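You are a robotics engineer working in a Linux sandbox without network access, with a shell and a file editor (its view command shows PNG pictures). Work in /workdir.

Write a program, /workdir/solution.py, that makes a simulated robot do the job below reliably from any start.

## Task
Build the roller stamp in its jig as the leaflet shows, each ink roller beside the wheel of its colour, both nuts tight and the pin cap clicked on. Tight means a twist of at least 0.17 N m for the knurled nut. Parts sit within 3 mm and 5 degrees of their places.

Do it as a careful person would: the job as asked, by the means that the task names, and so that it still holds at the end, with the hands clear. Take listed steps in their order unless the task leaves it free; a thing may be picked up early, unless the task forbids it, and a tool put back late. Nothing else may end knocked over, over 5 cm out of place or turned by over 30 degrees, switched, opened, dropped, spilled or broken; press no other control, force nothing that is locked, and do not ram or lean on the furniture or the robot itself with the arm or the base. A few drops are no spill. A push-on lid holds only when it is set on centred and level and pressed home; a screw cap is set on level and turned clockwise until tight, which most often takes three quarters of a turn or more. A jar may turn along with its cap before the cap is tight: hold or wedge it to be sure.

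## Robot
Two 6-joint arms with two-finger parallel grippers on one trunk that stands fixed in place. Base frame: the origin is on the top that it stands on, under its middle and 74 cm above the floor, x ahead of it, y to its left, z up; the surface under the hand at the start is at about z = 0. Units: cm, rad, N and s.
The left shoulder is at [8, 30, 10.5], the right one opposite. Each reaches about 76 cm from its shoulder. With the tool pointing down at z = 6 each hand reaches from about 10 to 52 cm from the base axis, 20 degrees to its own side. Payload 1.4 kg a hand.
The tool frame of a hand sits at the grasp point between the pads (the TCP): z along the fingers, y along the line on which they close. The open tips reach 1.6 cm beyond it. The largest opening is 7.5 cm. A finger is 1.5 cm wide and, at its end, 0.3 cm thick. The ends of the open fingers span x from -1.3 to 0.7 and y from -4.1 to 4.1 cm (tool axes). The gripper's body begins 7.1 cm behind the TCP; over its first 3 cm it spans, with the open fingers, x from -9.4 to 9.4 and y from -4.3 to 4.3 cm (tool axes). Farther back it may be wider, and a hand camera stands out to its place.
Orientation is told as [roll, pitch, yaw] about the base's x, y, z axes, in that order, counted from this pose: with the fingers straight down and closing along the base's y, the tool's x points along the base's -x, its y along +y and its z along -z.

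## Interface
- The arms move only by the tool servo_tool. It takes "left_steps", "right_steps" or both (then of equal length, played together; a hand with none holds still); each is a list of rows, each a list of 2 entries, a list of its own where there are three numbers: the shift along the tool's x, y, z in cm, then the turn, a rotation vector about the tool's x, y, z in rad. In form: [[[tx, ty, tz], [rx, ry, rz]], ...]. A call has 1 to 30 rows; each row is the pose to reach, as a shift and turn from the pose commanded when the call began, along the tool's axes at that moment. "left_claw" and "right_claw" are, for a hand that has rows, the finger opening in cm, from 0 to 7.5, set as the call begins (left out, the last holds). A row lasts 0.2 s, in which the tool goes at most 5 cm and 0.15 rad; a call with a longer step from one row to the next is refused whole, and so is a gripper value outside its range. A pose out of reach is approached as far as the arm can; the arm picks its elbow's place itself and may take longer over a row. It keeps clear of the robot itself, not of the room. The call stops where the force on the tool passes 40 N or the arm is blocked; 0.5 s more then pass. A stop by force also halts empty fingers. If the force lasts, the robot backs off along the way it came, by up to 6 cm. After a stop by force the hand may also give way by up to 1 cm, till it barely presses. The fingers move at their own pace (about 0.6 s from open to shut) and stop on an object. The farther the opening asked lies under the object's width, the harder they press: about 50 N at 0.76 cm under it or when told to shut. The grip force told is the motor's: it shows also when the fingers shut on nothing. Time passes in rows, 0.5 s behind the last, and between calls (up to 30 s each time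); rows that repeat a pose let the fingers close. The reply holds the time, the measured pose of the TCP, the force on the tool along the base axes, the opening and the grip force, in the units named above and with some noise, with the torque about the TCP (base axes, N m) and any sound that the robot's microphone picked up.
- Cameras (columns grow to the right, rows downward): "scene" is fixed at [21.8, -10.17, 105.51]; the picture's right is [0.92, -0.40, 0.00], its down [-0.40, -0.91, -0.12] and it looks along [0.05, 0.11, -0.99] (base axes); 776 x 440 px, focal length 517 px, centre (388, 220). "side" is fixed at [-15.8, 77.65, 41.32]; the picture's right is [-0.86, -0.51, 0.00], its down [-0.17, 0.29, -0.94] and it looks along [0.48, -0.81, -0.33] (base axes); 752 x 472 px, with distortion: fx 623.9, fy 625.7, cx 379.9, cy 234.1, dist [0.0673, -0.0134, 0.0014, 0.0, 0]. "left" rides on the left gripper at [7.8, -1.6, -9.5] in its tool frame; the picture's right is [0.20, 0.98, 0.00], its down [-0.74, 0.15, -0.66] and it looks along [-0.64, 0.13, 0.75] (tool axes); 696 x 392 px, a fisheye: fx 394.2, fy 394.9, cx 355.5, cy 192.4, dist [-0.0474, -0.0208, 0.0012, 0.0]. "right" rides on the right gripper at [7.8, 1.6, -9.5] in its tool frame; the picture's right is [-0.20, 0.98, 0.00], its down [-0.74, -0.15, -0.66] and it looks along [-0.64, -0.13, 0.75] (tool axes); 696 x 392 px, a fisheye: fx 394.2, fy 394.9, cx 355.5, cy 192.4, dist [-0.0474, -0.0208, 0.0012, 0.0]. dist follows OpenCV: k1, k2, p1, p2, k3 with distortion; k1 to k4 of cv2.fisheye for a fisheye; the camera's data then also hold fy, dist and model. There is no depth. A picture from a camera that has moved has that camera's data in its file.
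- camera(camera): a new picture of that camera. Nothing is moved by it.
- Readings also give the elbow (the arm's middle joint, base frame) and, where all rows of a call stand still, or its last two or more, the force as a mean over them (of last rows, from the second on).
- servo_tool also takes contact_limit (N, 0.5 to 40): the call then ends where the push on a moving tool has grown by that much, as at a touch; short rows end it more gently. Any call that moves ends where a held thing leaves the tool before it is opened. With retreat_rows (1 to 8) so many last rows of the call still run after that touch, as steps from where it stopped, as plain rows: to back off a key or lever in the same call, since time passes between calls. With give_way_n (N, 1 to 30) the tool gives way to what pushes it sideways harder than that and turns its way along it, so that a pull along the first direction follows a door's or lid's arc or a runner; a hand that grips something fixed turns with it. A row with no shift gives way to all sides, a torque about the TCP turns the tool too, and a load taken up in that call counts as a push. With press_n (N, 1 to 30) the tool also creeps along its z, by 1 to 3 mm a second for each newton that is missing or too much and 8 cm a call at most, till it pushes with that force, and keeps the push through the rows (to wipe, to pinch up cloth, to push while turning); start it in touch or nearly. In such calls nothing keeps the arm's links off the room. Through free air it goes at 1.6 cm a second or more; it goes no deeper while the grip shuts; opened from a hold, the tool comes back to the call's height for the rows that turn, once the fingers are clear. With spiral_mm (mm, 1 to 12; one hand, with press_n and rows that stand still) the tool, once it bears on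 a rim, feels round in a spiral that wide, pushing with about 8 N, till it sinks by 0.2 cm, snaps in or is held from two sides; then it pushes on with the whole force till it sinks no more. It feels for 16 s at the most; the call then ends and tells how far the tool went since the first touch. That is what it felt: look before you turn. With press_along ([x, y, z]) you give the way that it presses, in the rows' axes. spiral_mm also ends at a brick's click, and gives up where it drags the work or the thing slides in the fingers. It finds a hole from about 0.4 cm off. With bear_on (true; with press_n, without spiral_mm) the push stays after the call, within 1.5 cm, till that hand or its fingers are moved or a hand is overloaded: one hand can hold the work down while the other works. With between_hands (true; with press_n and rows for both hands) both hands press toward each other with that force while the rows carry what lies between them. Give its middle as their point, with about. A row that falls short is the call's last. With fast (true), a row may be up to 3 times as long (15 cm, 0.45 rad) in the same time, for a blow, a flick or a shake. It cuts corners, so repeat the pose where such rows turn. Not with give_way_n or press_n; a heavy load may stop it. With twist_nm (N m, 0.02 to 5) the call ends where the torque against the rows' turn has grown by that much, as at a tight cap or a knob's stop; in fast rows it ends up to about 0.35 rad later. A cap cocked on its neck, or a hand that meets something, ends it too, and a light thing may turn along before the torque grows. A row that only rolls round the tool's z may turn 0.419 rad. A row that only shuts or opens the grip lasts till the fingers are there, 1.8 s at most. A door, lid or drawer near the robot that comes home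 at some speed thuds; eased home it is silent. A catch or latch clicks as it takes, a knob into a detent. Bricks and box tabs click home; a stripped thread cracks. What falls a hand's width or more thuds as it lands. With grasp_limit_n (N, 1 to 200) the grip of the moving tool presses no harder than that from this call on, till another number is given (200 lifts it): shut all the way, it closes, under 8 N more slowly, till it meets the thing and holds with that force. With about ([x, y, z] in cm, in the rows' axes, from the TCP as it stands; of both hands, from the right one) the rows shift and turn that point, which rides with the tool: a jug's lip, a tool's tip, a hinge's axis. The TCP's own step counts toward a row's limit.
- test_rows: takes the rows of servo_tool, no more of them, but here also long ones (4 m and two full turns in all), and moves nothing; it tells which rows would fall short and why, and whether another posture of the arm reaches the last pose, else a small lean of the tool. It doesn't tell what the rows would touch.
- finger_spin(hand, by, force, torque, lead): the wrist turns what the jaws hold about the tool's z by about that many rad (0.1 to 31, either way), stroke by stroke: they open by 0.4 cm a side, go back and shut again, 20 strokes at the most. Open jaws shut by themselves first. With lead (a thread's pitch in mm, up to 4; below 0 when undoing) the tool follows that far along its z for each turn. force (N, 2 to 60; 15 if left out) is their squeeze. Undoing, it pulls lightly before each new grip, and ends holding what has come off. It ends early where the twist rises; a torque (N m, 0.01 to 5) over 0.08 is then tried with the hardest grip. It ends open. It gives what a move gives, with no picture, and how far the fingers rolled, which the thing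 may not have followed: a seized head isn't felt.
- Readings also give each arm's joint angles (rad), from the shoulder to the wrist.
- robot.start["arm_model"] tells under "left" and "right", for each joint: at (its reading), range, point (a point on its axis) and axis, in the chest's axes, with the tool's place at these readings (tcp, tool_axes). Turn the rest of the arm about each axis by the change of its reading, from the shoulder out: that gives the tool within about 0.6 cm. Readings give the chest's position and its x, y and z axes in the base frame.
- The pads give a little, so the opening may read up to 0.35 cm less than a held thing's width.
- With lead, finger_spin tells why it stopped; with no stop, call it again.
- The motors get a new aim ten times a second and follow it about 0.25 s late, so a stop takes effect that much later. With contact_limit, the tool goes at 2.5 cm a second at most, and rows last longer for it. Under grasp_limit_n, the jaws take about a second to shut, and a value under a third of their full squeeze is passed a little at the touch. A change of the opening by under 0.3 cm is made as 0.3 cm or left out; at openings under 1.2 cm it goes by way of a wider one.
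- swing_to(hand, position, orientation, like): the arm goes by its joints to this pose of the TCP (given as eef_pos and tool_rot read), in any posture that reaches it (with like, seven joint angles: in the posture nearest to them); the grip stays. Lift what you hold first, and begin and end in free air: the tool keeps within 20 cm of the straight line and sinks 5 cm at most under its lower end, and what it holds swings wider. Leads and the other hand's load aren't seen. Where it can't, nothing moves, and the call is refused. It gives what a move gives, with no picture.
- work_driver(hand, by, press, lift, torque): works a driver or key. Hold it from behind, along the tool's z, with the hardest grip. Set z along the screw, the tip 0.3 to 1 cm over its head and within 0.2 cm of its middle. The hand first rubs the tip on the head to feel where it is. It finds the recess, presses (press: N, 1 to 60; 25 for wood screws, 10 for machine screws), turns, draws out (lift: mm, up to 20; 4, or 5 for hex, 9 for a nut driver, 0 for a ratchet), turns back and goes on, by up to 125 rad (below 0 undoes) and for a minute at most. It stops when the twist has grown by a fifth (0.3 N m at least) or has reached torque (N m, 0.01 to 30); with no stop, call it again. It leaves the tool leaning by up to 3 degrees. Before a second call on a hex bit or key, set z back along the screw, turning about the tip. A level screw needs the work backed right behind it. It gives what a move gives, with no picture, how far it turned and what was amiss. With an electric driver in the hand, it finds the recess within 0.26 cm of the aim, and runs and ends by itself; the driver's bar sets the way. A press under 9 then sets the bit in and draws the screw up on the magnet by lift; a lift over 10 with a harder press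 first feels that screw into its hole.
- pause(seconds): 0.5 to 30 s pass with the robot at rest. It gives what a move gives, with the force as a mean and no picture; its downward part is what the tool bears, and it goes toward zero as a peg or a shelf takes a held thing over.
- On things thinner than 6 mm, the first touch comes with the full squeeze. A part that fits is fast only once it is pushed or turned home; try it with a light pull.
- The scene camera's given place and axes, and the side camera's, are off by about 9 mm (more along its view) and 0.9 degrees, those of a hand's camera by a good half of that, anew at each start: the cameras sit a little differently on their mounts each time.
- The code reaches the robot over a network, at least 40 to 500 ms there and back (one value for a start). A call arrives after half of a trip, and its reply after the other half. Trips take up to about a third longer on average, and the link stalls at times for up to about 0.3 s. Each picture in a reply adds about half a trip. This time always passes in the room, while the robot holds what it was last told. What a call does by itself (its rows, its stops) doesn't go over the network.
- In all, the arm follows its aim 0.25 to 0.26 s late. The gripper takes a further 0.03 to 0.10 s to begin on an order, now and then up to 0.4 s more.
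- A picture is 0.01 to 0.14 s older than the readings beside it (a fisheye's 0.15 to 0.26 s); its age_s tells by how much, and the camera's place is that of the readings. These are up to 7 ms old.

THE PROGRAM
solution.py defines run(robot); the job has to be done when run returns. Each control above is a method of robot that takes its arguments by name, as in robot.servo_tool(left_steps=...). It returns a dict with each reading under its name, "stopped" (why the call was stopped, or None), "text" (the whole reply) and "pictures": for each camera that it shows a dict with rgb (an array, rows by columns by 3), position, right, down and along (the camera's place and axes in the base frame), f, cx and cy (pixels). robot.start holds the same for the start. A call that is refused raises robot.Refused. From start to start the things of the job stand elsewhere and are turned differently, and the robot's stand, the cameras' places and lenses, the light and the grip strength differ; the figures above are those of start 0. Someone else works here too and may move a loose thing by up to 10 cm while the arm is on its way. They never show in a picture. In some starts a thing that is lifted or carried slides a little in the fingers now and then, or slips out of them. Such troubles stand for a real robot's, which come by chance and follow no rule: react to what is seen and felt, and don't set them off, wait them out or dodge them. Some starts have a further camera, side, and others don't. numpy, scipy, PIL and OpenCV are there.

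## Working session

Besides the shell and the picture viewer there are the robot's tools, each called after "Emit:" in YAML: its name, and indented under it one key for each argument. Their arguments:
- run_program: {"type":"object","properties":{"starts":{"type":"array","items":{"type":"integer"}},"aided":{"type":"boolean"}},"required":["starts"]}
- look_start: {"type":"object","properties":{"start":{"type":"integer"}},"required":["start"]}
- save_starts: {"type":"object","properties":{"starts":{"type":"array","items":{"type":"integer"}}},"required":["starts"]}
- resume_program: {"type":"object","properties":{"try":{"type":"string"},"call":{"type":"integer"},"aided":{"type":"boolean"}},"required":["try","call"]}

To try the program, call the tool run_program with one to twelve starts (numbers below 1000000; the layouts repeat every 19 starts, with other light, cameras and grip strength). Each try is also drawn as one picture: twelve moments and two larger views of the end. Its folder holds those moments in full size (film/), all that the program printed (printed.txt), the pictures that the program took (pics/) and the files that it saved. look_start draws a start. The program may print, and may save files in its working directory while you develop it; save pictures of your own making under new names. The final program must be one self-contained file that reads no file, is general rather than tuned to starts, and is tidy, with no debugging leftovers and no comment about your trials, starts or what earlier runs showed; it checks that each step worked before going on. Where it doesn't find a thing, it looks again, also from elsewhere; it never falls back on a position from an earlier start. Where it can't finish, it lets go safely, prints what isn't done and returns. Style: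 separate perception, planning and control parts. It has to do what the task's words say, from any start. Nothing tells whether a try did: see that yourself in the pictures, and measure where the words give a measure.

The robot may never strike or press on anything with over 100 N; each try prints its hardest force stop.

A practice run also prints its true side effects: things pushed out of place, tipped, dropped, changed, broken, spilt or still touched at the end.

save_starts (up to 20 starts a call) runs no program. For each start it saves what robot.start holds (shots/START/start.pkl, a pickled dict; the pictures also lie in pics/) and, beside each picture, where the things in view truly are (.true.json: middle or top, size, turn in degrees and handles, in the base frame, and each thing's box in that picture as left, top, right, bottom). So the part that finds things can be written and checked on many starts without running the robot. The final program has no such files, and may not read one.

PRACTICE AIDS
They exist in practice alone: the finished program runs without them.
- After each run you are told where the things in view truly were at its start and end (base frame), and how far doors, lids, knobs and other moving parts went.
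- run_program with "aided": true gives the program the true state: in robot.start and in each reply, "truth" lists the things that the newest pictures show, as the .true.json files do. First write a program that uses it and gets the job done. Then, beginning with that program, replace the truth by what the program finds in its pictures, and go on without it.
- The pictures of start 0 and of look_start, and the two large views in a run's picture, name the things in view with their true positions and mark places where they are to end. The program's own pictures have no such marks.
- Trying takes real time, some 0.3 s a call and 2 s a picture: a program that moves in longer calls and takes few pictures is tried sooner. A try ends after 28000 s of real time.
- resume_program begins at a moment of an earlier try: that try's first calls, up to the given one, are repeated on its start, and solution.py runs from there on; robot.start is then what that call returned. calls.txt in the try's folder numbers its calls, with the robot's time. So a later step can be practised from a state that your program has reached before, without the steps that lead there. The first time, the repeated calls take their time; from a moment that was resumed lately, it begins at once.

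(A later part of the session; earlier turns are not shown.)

View /tmp/a.png

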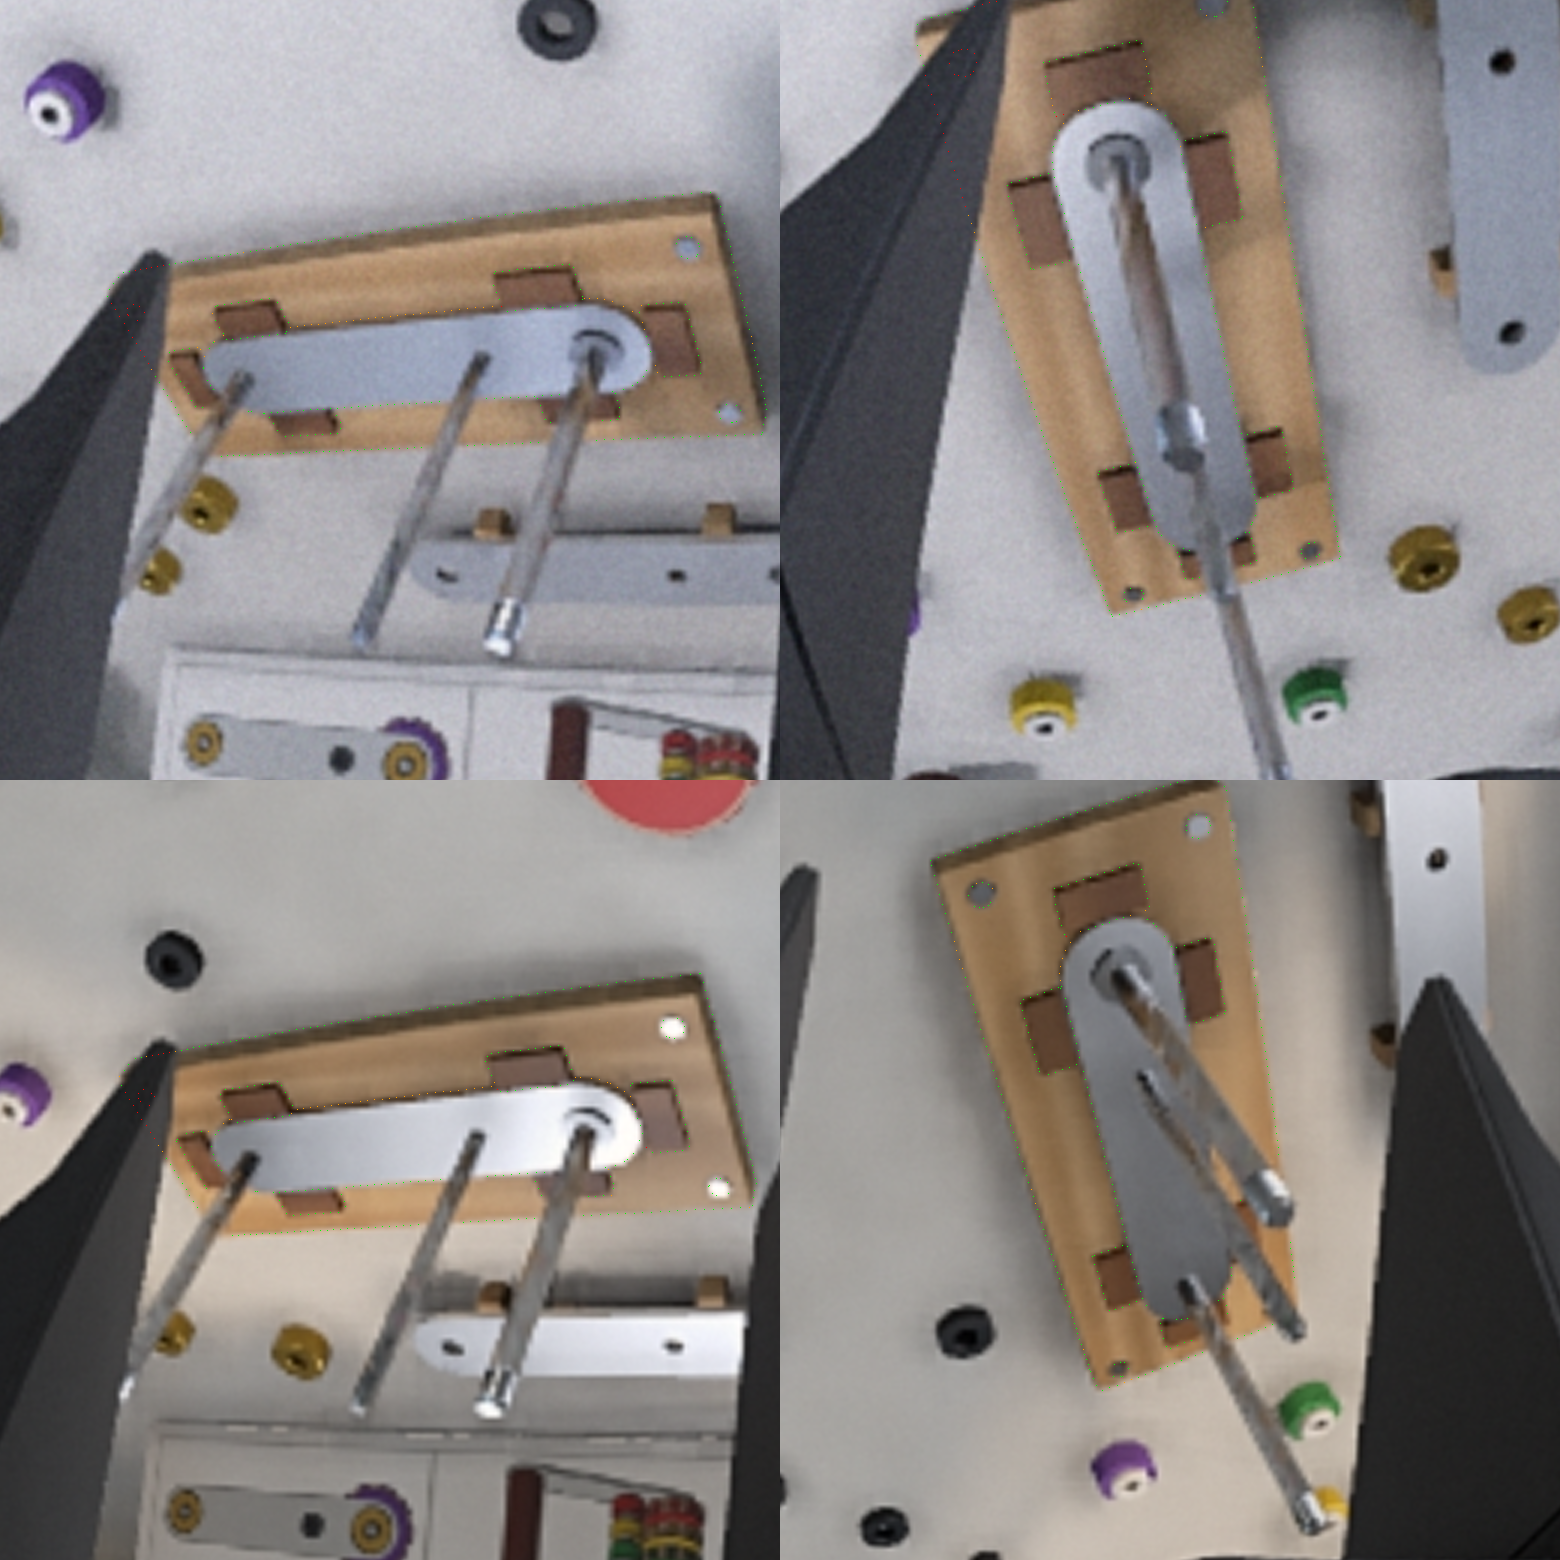

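```bash
cd /workdir && ls -la . src dev runs && wc -l src/* dev/*.py
```

```text
.:
total 40
drwxr-xr-x  8 agent agent 4096 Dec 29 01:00 .
drwxr-xr-x 22 root  root  4096 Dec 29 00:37 ..
drwxr-xr-x  2 agent agent 4096 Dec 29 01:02 dev
drwxr-xr-x  2 agent agent 4096 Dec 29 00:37 pics
drwxr-xr-x  8 agent agent 4096 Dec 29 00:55 runs
drwxr-xr-x 21 agent agent 4096 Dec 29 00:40 shots
-rw-r--r--  1 agent agent 5131 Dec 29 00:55 solution.py
drwxr-xr-x  2 agent agent 4096 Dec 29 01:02 src
drwxr-xr-x  3 agent agent 4096 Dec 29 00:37 start0

dev:
total 80
drwxr-xr-x 2 agent agent  4096 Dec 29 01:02 .
drwxr-xr-x 8 agent agent  4096 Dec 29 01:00 ..
-rw-r--r-- 1 agent agent  1713 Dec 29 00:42 base.py
-rw-r--r-- 1 agent agent  1045 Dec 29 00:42 e1.py
-rw-r--r-- 1 agent agent  1699 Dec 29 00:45 e2.py
-rw-r--r-- 1 agent agent  1272 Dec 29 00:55 e3.py
-rw-r--r-- 1 agent agent  1932 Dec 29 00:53 fitk.py
-rw-r--r-- 1 agent agent  2917 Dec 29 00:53 gauge.py
-rw-r--r-- 1 agent agent  3654 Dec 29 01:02 geo_jig.py
-rw-r--r-- 1 agent agent   601 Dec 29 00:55 goq.py
-rw-r--r-- 1 agent agent  1545 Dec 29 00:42 kin.py
-rw-r--r-- 1 agent agent   507 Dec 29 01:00 load.py
-rw-r--r-- 1 agent agent  4838 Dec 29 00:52 sfm.py
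-rw-r--r-- 1 agent agent 14530 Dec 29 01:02 sfm_poses.pkl
-rw-r--r-- 1 agent agent   789 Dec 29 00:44 util.py
-rw-r--r-- 1 agent agent   730 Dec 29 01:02 viz.py

runs:
total 32
drwxr-xr-x 8 agent agent 4096 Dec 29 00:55 .
drwxr-xr-x 8 agent agent 4096 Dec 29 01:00 ..
drwxr-xr-x 3 agent agent 4096 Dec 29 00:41 002_start15
drwxr-xr-x 4 agent agent 4096 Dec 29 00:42 003_start15
drwxr-xr-x 4 agent agent 4096 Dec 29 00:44 004_start15
drwxr-xr-x 4 agent agent 4096 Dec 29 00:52 005_start15
drwxr-xr-x 4 agent agent 4096 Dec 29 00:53 005_start4
drwxr-xr-x 4 agent agent 4096 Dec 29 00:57 006_start15

src:
total 36
drwxr-xr-x 2 agent agent 4096 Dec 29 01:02 .
drwxr-xr-x 8 agent agent 4096 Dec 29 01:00 ..
-rw-r--r-- 1 agent agent  270 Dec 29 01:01 00_header.py
-rw-r--r-- 1 agent agent 6981 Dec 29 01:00 10_geometry.py
-rw-r--r-- 1 agent agent 3333 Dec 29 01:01 15_solids.py
-rw-r--r-- 1 agent agent  996 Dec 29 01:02 20_things.py
-rw-r--r-- 1 agent agent 6751 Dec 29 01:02 30_edges.py
   12 src/00_header.py
  166 src/10_geometry.py
   67 src/15_solids.py
   26 src/20_things.py
  123 src/30_edges.py
   29 dev/base.py
   15 dev/e1.py
   39 dev/e2.py
   24 dev/e3.py
   33 dev/fitk.py
   47 dev/gauge.py
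   51 dev/geo_jig.py
   13 dev/goq.py
   31 dev/kin.py
   11 dev/load.py
   71 dev/sfm.py
   17 dev/util.py
   10 dev/viz.py
  785 total
```

```bash
cd /workdir && cat src/00_header.py src/10_geometry.py src/15_solids.py
```

```text
"""Builds the roller stamp in its jig."""

from collections import namedtuple
from copy import copy
from itertools import product

import cv2
import numpy as np
from scipy import ndimage
from scipy.spatial import ConvexHull
from scipy.spatial.transform import Rotation

# ======================================================================================
# Geometry: poses are 4 x 4 matrices, lengths are in cm
# ======================================================================================

UP = np.array([0.0, 0.0, 1.0])
TOOL_DOWN = np.diag([-1.0, 1.0, -1.0])


def rot(vector):
    return Rotation.from_rotvec(vector).as_matrix()


def rot_log(matrix):
    return Rotation.from_matrix(matrix).as_rotvec()


def pose(position=(0, 0, 0), axes=None):
    out = np.eye(4)
    out[:3, 3] = position
    if axes is not None:
        out[:3, :3] = axes
    return out


def flat_pose(x, y, yaw=0.0, z=0.0):
    return pose((x, y, z), rot([0, 0, yaw]))


def small_pose(step):
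    """The pose for a shift (first three numbers) and a rotation vector (last three)."""
    return pose(step[:3], rot(step[3:6]))


def pose_step(origin, target):
    """The shift and turn, in the axes of `origin`, that lead to `target`."""
    relative = inverse(origin) @ target
    return np.r_[relative[:3, 3], rot_log(relative[:3, :3])]


def inverse(frame):
    return pose(-frame[:3, :3].T @ frame[:3, 3], frame[:3, :3].T)


def apply(frame, points):
    return np.asarray(points, float) @ frame[:3, :3].T + frame[:3, 3]


def shifted(frame, shift):
    return pose(frame[:3, 3] + shift, frame[:3, :3])


def unit(vectors):
    return vectors / (np.linalg.norm(vectors, axis=-1, keepdims=True) + 1e-12)


def heading(frame):
    return np.arctan2(frame[1, 0], frame[0, 0])


def wrap(angle):
    return (angle + np.pi) % (2 * np.pi) - np.pi


def jacobian(function, x, step=1e-4):
    base = function(x)
    return np.stack([(function(x + step * e) - base) / step for e in np.eye(len(x))], -1)


class Kinematics:
    """Closed-form kinematics of one arm, for single poses or stacks of them."""

    JOINTS = [0, 1, 3, 4, 5, 6]
    SQUARE = np.array([0, 0, np.pi / 2, np.pi / 2, np.pi / 2, 0])

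    def __init__(self, start, side):
        model = start["arm_model"][side]
        self.limits = np.array(model["range"])[self.JOINTS]
        points = np.array(model["point"] + [model["tcp"]])[self.JOINTS + [7]]
        points = points + np.round(start["chest position"], 1)
        axes = unit(np.array(model["axis"])[self.JOINTS])
        for j, turn in enumerate(self.SQUARE - np.array(model["at"])[self.JOINTS]):
            spin = rot(axes[j] * turn)
            points[j + 1:] = (points[j + 1:] - points[j]) @ spin.T + points[j]
            axes[j + 1:] = axes[j + 1:] @ spin.T
        self.hand = np.sign(axes[0, 2])
        self.base = np.r_[points[0, :2], 0.0]
        wrist = np.array([points[5, 0], points[5, 1], points[4, 2]])
        self.links = np.diff([self.base, *points[1:4], wrist], axis=0) * [1, 0, 1]
        self.tool = TOOL_DOWN @ (points[6] - wrist) * [1, 0, 1]

    def chain(self, q):
        """The tool's pose, and the points of shoulder, elbow, wrist pitch and wrist centre."""
        q = np.asarray(q, float) - self.SQUARE
        swing = self.hand * q[..., 0]
        pitch = np.cumsum(q[..., :4] * [0, 1, 1, 1], axis=-1)
        out = np.cumsum(np.cos(pitch) * self.links[:, 0] + np.sin(pitch) * self.links[:, 2], -1)
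        high = np.cumsum(np.cos(pitch) * self.links[:, 2] - np.sin(pitch) * self.links[:, 0], -1)
        points = self.base + np.stack([out * np.cos(swing)[..., None], out * np.sin(swing)[..., None], high], -1)
        angles = np.stack([pitch[..., 3], -self.hand * q[..., 4], -self.hand * q[..., 5]], -1)
        axes = rot(swing[..., None] * UP) @ Rotation.from_euler("YXZ", angles).as_matrix() @ TOOL_DOWN
        frame = np.zeros(q.shape[:-1] + (4, 4))
        frame[..., :3, :3] = axes
        frame[..., :3, 3] = points[..., 3, :] + axes @ self.tool
        frame[..., 3, 3] = 1
        return frame, points

    def forward(self, q):
        return self.chain(q)[0]

    def solve(self, frame):
        """Joint angles for a pose, and their least room to a limit (negative: out of reach)."""
        axes = frame[..., :3, :3]
        wrist = frame[..., :3, 3] - axes @ self.tool - self.base
        swing = np.arctan2(wrist[..., 1], wrist[..., 0])
        local = rot(-swing[..., None] * UP) @ axes @ TOOL_DOWN
        pitch, roll, spin = np.moveaxis(Rotation.from_matrix(local).as_euler("YXZ"), -1, 0)
        shoulder, upper, fore, drop = self.links
        out = np.hypot(wrist[..., 0], wrist[..., 1]) - shoulder[0] - np.sin(pitch) * drop[2]
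        high = wrist[..., 2] - shoulder[2] - np.cos(pitch) * drop[2]
        a, b, span = np.linalg.norm(upper), np.linalg.norm(fore), np.hypot(out, high)
        stretch = (span ** 2 - a ** 2 - b ** 2) / (2 * a * b)
        bend = np.arccos(np.clip(stretch, -1, 1))
        lean = np.arctan2(out, high) - np.arctan2(b * np.sin(bend), a + b * np.cos(bend))
        q2 = lean - np.arctan2(upper[0], upper[2])
        q3 = lean + bend - np.arctan2(fore[0], fore[2]) - q2
        q = np.stack([self.hand * swing, q2, q3, pitch - q2 - q3, -self.hand * roll, -self.hand * spin], -1)
        q = q + self.SQUARE
        room = np.minimum(q - self.limits[:, 0], self.limits[:, 1] - q).min(-1)
        return q, np.minimum(room, 3 * (0.95 - stretch))


class Camera:
    """A camera's lens (pinhole, radial or fisheye) and its pose as the robot tells it."""

    def __init__(self, picture):
        axes = np.column_stack([picture["right"], picture["down"], picture["along"]])
        self.told = pose(picture["position"], rot(rot_log(axes)))
        self.focal = np.array([picture["f"], picture.get("fy", picture["f"])])
        self.centre = np.array([picture["cx"], picture["cy"]])
        self.fisheye = picture.get("model") == "fisheye"
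        dist = np.asarray(picture.get("dist", np.zeros(4)), float)
        self.terms = np.r_[dist[:4][::-1] if self.fisheye else dist[:2][::-1], 1.0]
        self.size = np.array(picture["rgb"].shape[1::-1])

    def project(self, points):
        """Pixels of points that are given in the camera's own axes."""
        off = np.hypot(points[..., 0], points[..., 1]) + 1e-9
        angle = np.minimum(np.arctan2(off, points[..., 2]), 1.25)
        radius = angle if self.fisheye else np.tan(np.minimum(angle, 1.0))
        radius = radius * np.polyval(self.terms, radius ** 2)
        return points[..., :2] * (radius / off)[..., None] * self.focal + self.centre

    def rays(self, pixels):
        """Unit rays through pixels, in the camera's own axes."""
        plane = (np.asarray(pixels, float) - self.centre) / self.focal
        seen = np.hypot(plane[..., 0], plane[..., 1]) + 1e-9
        radius = seen
        for _ in range(8):
            radius = np.minimum(seen / np.polyval(self.terms, radius ** 2), 1.3)
        angle = radius if self.fisheye else np.arctan(radius)
        return np.concatenate([plane * (np.sin(angle) / seen)[..., None], np.cos(angle)[..., None]], -1)

    def shows(self, pixels, border=0.0):
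        return np.all((pixels >= border) & (pixels <= self.size - 1 - border), axis=-1)


class Solid:
    """A convex body of one material: it hides things, shows an outline and can be bumped into."""

    def __init__(self, corners, material="any", traced=True):
        hull = ConvexHull(corners)
        self.corners, self.material, self.traced = hull.points, material, traced
        self.planes, face = np.unique(np.round(hull.equations, 6) + 0.0, axis=0, return_inverse=True)
        face = face.ravel()
        pairs = [(*np.delete(simplex, k), face[i], face[j])
                 for i, (simplex, beside) in enumerate(zip(hull.simplices, hull.neighbors))
                 for k, j in enumerate(beside) if face[i] < face[j]]
        self.edges = np.array(pairs)

    def moved(self, frame, traced=None):
        other = copy(self)
        other.corners = apply(frame, self.corners)
        normals = self.planes[:, :3] @ frame[:3, :3].T
        other.planes = np.column_stack([normals, self.planes[:, 3] - normals @ frame[:3, 3]])
        other.traced = self.traced if traced is None else traced
        return other

    def distance(self, points):
        """How far points lie outside, at least (negative inside)."""
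        return (points @ self.planes[:, :3].T + self.planes[:, 3]).max(-1)

    def depth(self, rays):
        """How far unit rays from the origin go until they meet the body (inf: they miss it)."""
        out = np.full(len(rays), np.inf)
        middle = self.corners.mean(0)
        size = np.linalg.norm(self.corners - middle, axis=1).max()
        close = middle @ middle - (rays @ middle) ** 2 < size ** 2
        slope = rays[close] @ self.planes[:, :3].T
        reach = -self.planes[:, 3] / np.where(np.abs(slope) < 1e-9, 1e-9, slope)
        enter = np.where(slope < 0, reach, 0.0).max(-1)
        leave = np.where(slope >= 0, reach, np.inf).min(-1)
        out[close] = np.where((enter < leave) & (enter > 0), enter, np.inf)
        return out

    def outline(self, spacing):
        """Points on the outline as the origin sees it, `spacing` rad apart, and outward normals."""
        facing = self.planes[:, 3] > 0
        edges = self.edges[facing[self.edges[:, 2]] != facing[self.edges[:, 3]]]
        a, b = self.corners[edges[:, 0]], self.corners[edges[:, 1]]
        ends = np.r_[0.0, np.cumsum(np.linalg.norm(unit(a) - unit(b), axis=1))]
        marks = np.arange(spacing / 2, ends[-1], spacing)
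        k = np.searchsorted(ends, marks) - 1
        share = (marks - ends[k]) / (ends[k + 1] - ends[k])
        normals = unit(np.cross(a, b))[k]
        return a[k] + (b - a)[k] * share[:, None], -normals * np.sign(normals @ self.corners.mean(0))[:, None]


def box(xs, ys, zs, material="any", traced=True):
    return Solid(np.array(list(product(xs, ys, zs)), float), material, traced)


def drum(radius, zs, material="any", ys=(0.0,), x=0.0, traced=True, sides=32):
    """An upright cylinder; with several radii a barrel, with two ys a bar with round ends."""
    angles = np.linspace(0, 2 * np.pi, sides, endpoint=False)
    radii = np.broadcast_to(radius, len(zs)) * (1 + (np.pi / sides) ** 2 / 3)
    return Solid(np.array([(x + r * np.cos(a), y + r * np.sin(a), z)
                           for r, z in zip(radii, zs) for y in ys for a in angles]), material, traced)


def moved(solids, frame, traced=None):
    return [solid.moved(frame, traced) for solid in solids]
```

```bash
cd /workdir && cat src/20_things.py src/30_edges.py dev/load.py dev/util.py dev/viz.py
```

```text
# ======================================================================================
# What the things look like
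# ======================================================================================

# Brightness, red over green and green over blue (logarithms, against the table top), and how
# much the brightness varies.
MATERIALS = {
    "table": ((0.0, 0.0, 0.0), 0.2),
    "wood": ((-0.3, 0.25, 0.32), 0.15),
    "stop": ((-0.75, 0.3, 0.17), 0.15),
    "steel": ((-0.1, -0.03, -0.06), 0.6),
    "finger": ((-1.1, 0.0, 0.0), 0.25),
    "black": ((-1.1, 0.0, 0.0), 0.25),
    "bore": ((-1.6, 0.0, 0.0), 0.3),
    "hub": ((0.15, 0.0, 0.0), 0.2),
    "tread": ((-0.4, 0.15, 0.15), 0.25),
    "brass": ((-0.4, 0.2, 0.8), 0.5),
    "brown": ((-0.8, 0.5, 0.15), 0.25),
    "red": ((-0.6, 0.9, 0.0), 0.25),
    "yellow": ((-0.3, 0.12, 0.85), 0.25),
    "green": ((-0.7, -0.6, 0.5), 0.25),
    "blue": ((-0.6, -0.4, -0.6), 0.25),
    "purple": ((-0.6, 0.35, -0.6), 0.25),
}
EDGE_NOISE = 1.0

# ======================================================================================
# Perception: pictures, and fitting the outlines of known shapes to them
# ======================================================================================

class View:
    """A picture with its camera's best known pose; `tones` are brightness and two colour axes."""

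    def __init__(self, picture):
        self.camera = Camera(picture)
        self.pose = self.camera.told
        self.rgb = picture["rgb"].astype(np.float32)
        logs = np.log(self.rgb + 12.0)
        tones = np.dstack([logs.mean(-1), logs[..., 0] - logs[..., 1], logs[..., 1] - logs[..., 2]])
        sample = tones[::4, ::4].reshape(-1, 3)
        sample = sample[sample[:, 0] > np.percentile(sample[:, 0], 45)]
        self.tones = tones - np.median(sample, axis=0)

    def pixels(self, points):
        return self.camera.project(apply(inverse(self.pose), points))

    def ground(self, pixels, height):
        """Where the rays through pixels come down to a height."""
        rays = self.camera.rays(pixels) @ self.pose[:3, :3].T
        reach = (height - self.pose[2, 3]) / np.minimum(rays[..., 2], -1e-3)
        return self.pose[:3, 3] + rays * reach[..., None]


def sample(image, pixels):
    """The image at a grid (rows by columns by 2) of pixels."""
    pixels = pixels.astype(np.float32)
    return cv2.remap(image, pixels[..., 0], pixels[..., 1], cv2.INTER_CUBIC, borderMode=cv2.BORDER_REPLICATE)


def nearest_solid(solids, rays):
    """For each ray, the index of the first solid that it meets (-1: none) and the distance."""
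    depths = np.array([solid.depth(rays) for solid in solids])
    return np.where(np.isfinite(depths.min(0)), depths.argmin(0), -1), depths.min(0)


Edges = namedtuple("Edges", "points pixels normals contrast owner")


def contrast_filter(inside, outside):
    """Weights on the tones that give 1 for the step between two materials; zeros if it is unsure."""
    (tone_in, spread_in), (tone_out, spread_out) = MATERIALS[inside], MATERIALS[outside]
    step = np.subtract(tone_out, tone_in)
    weights = step / np.array([spread_in ** 2 + spread_out ** 2, 0.015, 0.015])
    return weights / (weights @ step) if weights @ step > 2.0 else np.zeros(3)


def visible_edges(camera, solids, spacing, room=2.0):
    """The outline points of the traced solids (in the camera's axes) that show against something else."""
    outlines = [(k, *solid.outline(spacing / camera.focal[0])) for k, solid in enumerate(solids) if solid.traced]
    owner = np.concatenate([np.full(len(points), k) for k, points, _ in outlines])
    points, outward = (np.concatenate([outline[i] for outline in outlines]) for i in (1, 2))
    pixels = camera.project(points)
    keep = camera.shows(pixels, 3.0) & (points[:, 2] > 0.5)
    owner, points, outward, pixels = owner[keep], points[keep], outward[keep], pixels[keep]
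    along = unit(camera.project(points + 0.01 * np.cross(unit(points), outward)) - pixels)
    normals = along[:, ::-1] * [1, -1]
    normals *= np.sign(np.sum(normals * (camera.project(points + 0.01 * outward) - pixels), 1))[:, None]
    probes = pixels + normals * np.array([-room, -0.4, 0.4, room])[:, None, None]
    hit, depth = (a.reshape(4, -1) for a in nearest_solid(solids, camera.rays(probes.reshape(-1, 2))))
    seen = np.array([solid.material for solid in solids] + ["table"])[hit]
    keep = (hit[1] == owner) & (seen[0] == seen[1]) & (seen[2] == seen[3]) & (seen[1] != seen[2])
    keep &= (depth[2] > np.linalg.norm(points, axis=1) - 0.25) & (seen[2] != "any")
    pairs = list(zip(seen[1][keep], seen[2][keep]))
    filters = {pair: contrast_filter(*pair) for pair in set(pairs)}
    contrast = np.array([filters[pair] for pair in pairs]).reshape(-1, 3)
    return Edges(points[keep], pixels[keep], normals[keep], contrast, owner[keep])


def find_edges(view, edges, reach):
    """How far along its normal each edge is seen (px), and whether it is seen at all."""
    offsets = np.arange(-np.ceil(reach) - 3, np.ceil(reach) + 3.1, 0.5)
    grid = edges.pixels[:, None] + edges.normals[:, None] * offsets[:, None]
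    beside = edges.normals[:, None, ::-1] * [1, -1]
    tones = sum(sample(view.tones, grid + k * beside) for k in (-1, 0, 1)) / 3
    colours = sum(sample(view.rgb, grid + k * beside) for k in (-1, 0, 1)) / 3
    slope = 6 * ndimage.gaussian_filter1d(tones, 1.6, axis=1, order=1)
    strength = np.where(edges.contrast.any(1)[:, None], np.einsum("nsc,nc->ns", slope, edges.contrast),
                        np.linalg.norm(slope, axis=2) / 0.4)
    peaks = (strength >= np.roll(strength, 1, 1)) & (strength >= np.roll(strength, -1, 1)) & (np.abs(offsets) <= reach)
    score = np.where(peaks, np.minimum(strength, 1.2) * np.exp(-0.5 * (offsets / reach) ** 2), 0.0)
    best, rows = np.clip(score.argmax(1), 5, len(offsets) - 6), np.arange(len(score))[:, None]
    window = best[:, None] + np.arange(-4, 5)
    profile = colours[rows, window]
    across = profile[:, -3:].mean(1) - profile[:, :3].mean(1)
    rise = np.maximum(np.einsum("nsc,nc->ns", np.diff(profile, axis=1), across), 0.0) ** 2 + 1e-6
    found = np.sum(rise * (offsets[window][:, :-1] + 0.25), 1) / rise.sum(1)
    return found, (score.max(1) > 0.2) & view.camera.shows(edges.pixels + edges.normals * found[:, None], 2.0)


Fit = namedtuple("Fit", "x information support count")


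def fit_outline(view, solids, placing, spread, reaches, fixed=(), spacing=2.5):
    """Finds the x for which `solids`, put into the camera's axes by placing(x), match the picture.

    x is expected at zero with the covariance `spread`; `fixed` solids are in the camera's axes
    already. `support` is the share of the `count` expected outline points that were matched.
    """
    prior = np.linalg.inv(spread)
    x = np.zeros(len(prior))
    for reach in reaches:
        edges = visible_edges(view.camera, moved(solids, placing(x)) + list(fixed), spacing)
        if len(edges.points) < 8:
            return Fit(x, 0 * prior, 0.0, 0)
        points = apply(inverse(placing(x)), edges.points)
        found, seen = find_edges(view, edges, reach)

        def misses(at):
            return np.sum((view.camera.project(apply(placing(at), points)) - edges.pixels) * edges.normals, 1) - found

        slope = jacobian(misses, x)
        for scale in np.geomspace(reach, max(0.35, reach / 5), 5):
            miss = misses(x)
            weights = seen / (1 + (miss / scale) ** 2) ** 2 / EDGE_NOISE ** 2
            information = slope.T @ (slope * weights[:, None])
            x = x - np.linalg.solve(information + prior, slope.T @ (weights * miss) + prior @ x)
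    return Fit(x, information, float(np.mean(seen & (np.abs(misses(x)) < 0.9))), len(points))


import glob,sys
sys.path.insert(0,'/workdir/dev')
from util import *
for _f in sorted(glob.glob('/workdir/src/*.py')): exec(compile(open(_f).read(),_f,'exec'))
np.set_printoptions(precision=3,suppress=True,linewidth=200)
def truth(n):
    seen={}
    for f in glob.glob(f'/workdir/shots/{n%19}/pics/*.true.json'):
        for t in json.load(open(f))['things']: seen[(t['name'],tuple(t['centre']))]=t
    return list(seen.values())
def shot(n): return pickle.load(open(f'/workdir/shots/{n}/start.pkl','rb'))
import pickle, cv2, numpy as np, glob, json
def loadlog(d):
    L=pickle.load(open(d+'/log.pkl','rb'))
    for r in L:
        for c,p in r['pictures'].items():
            p['rgb']=cv2.imdecode(p['rgb'],1)[:,:,::-1].copy()
    return L
def sheet(ims,name,cols=2,scale=1.0,rot=False,interp=cv2.INTER_CUBIC):
    ims=[np.ascontiguousarray(i[::-1,::-1]) if rot else i for i in ims]
    ims=[cv2.resize(i,None,fx=scale,fy=scale,interpolation=interp) for i in ims]
    h=max(i.shape[0] for i in ims); w=max(i.shape[1] for i in ims)
    rows=(len(ims)+cols-1)//cols
    out=np.zeros((rows*h,cols*w,3),np.uint8)
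    for k,i in enumerate(ims):
        if i.ndim==2: i=np.dstack([i]*3)
        out[k//cols*h:k//cols*h+i.shape[0],k%cols*w:k%cols*w+i.shape[1]]=i
    cv2.imwrite(name,out[:,:,::-1])
def overlay(view,solids,scale=2,spacing=2.5,crop=None,reach=2.5):
    e=visible_edges(view.camera,solids,spacing); im=cv2.resize(view.rgb.astype(np.uint8),None,fx=scale,fy=scale,interpolation=cv2.INTER_CUBIC)
    if len(e.points):
        f,seen=find_edges(view,e,reach)
        for p,a,s in zip(e.pixels,f,seen):
            c=(0,255,0) if s and abs(a)<0.9 else (255,160,0) if s else (255,0,0)
            u=np.round((p+0.5)*scale-0.5).astype(int); im[u[1]:u[1]+1+(scale>3),u[0]:u[0]+1+(scale>3)]=c
    if crop is not None:
        c,h=crop; x0=int(np.clip(c[0]-h,0,view.rgb.shape[1]-2*h)); y0=int(np.clip(c[1]-h,0,view.rgb.shape[0]-2*h)); im=im[int(y0*scale):int((y0+2*h)*scale),int(x0*scale):int((x0+2*h)*scale)]
    return im
```

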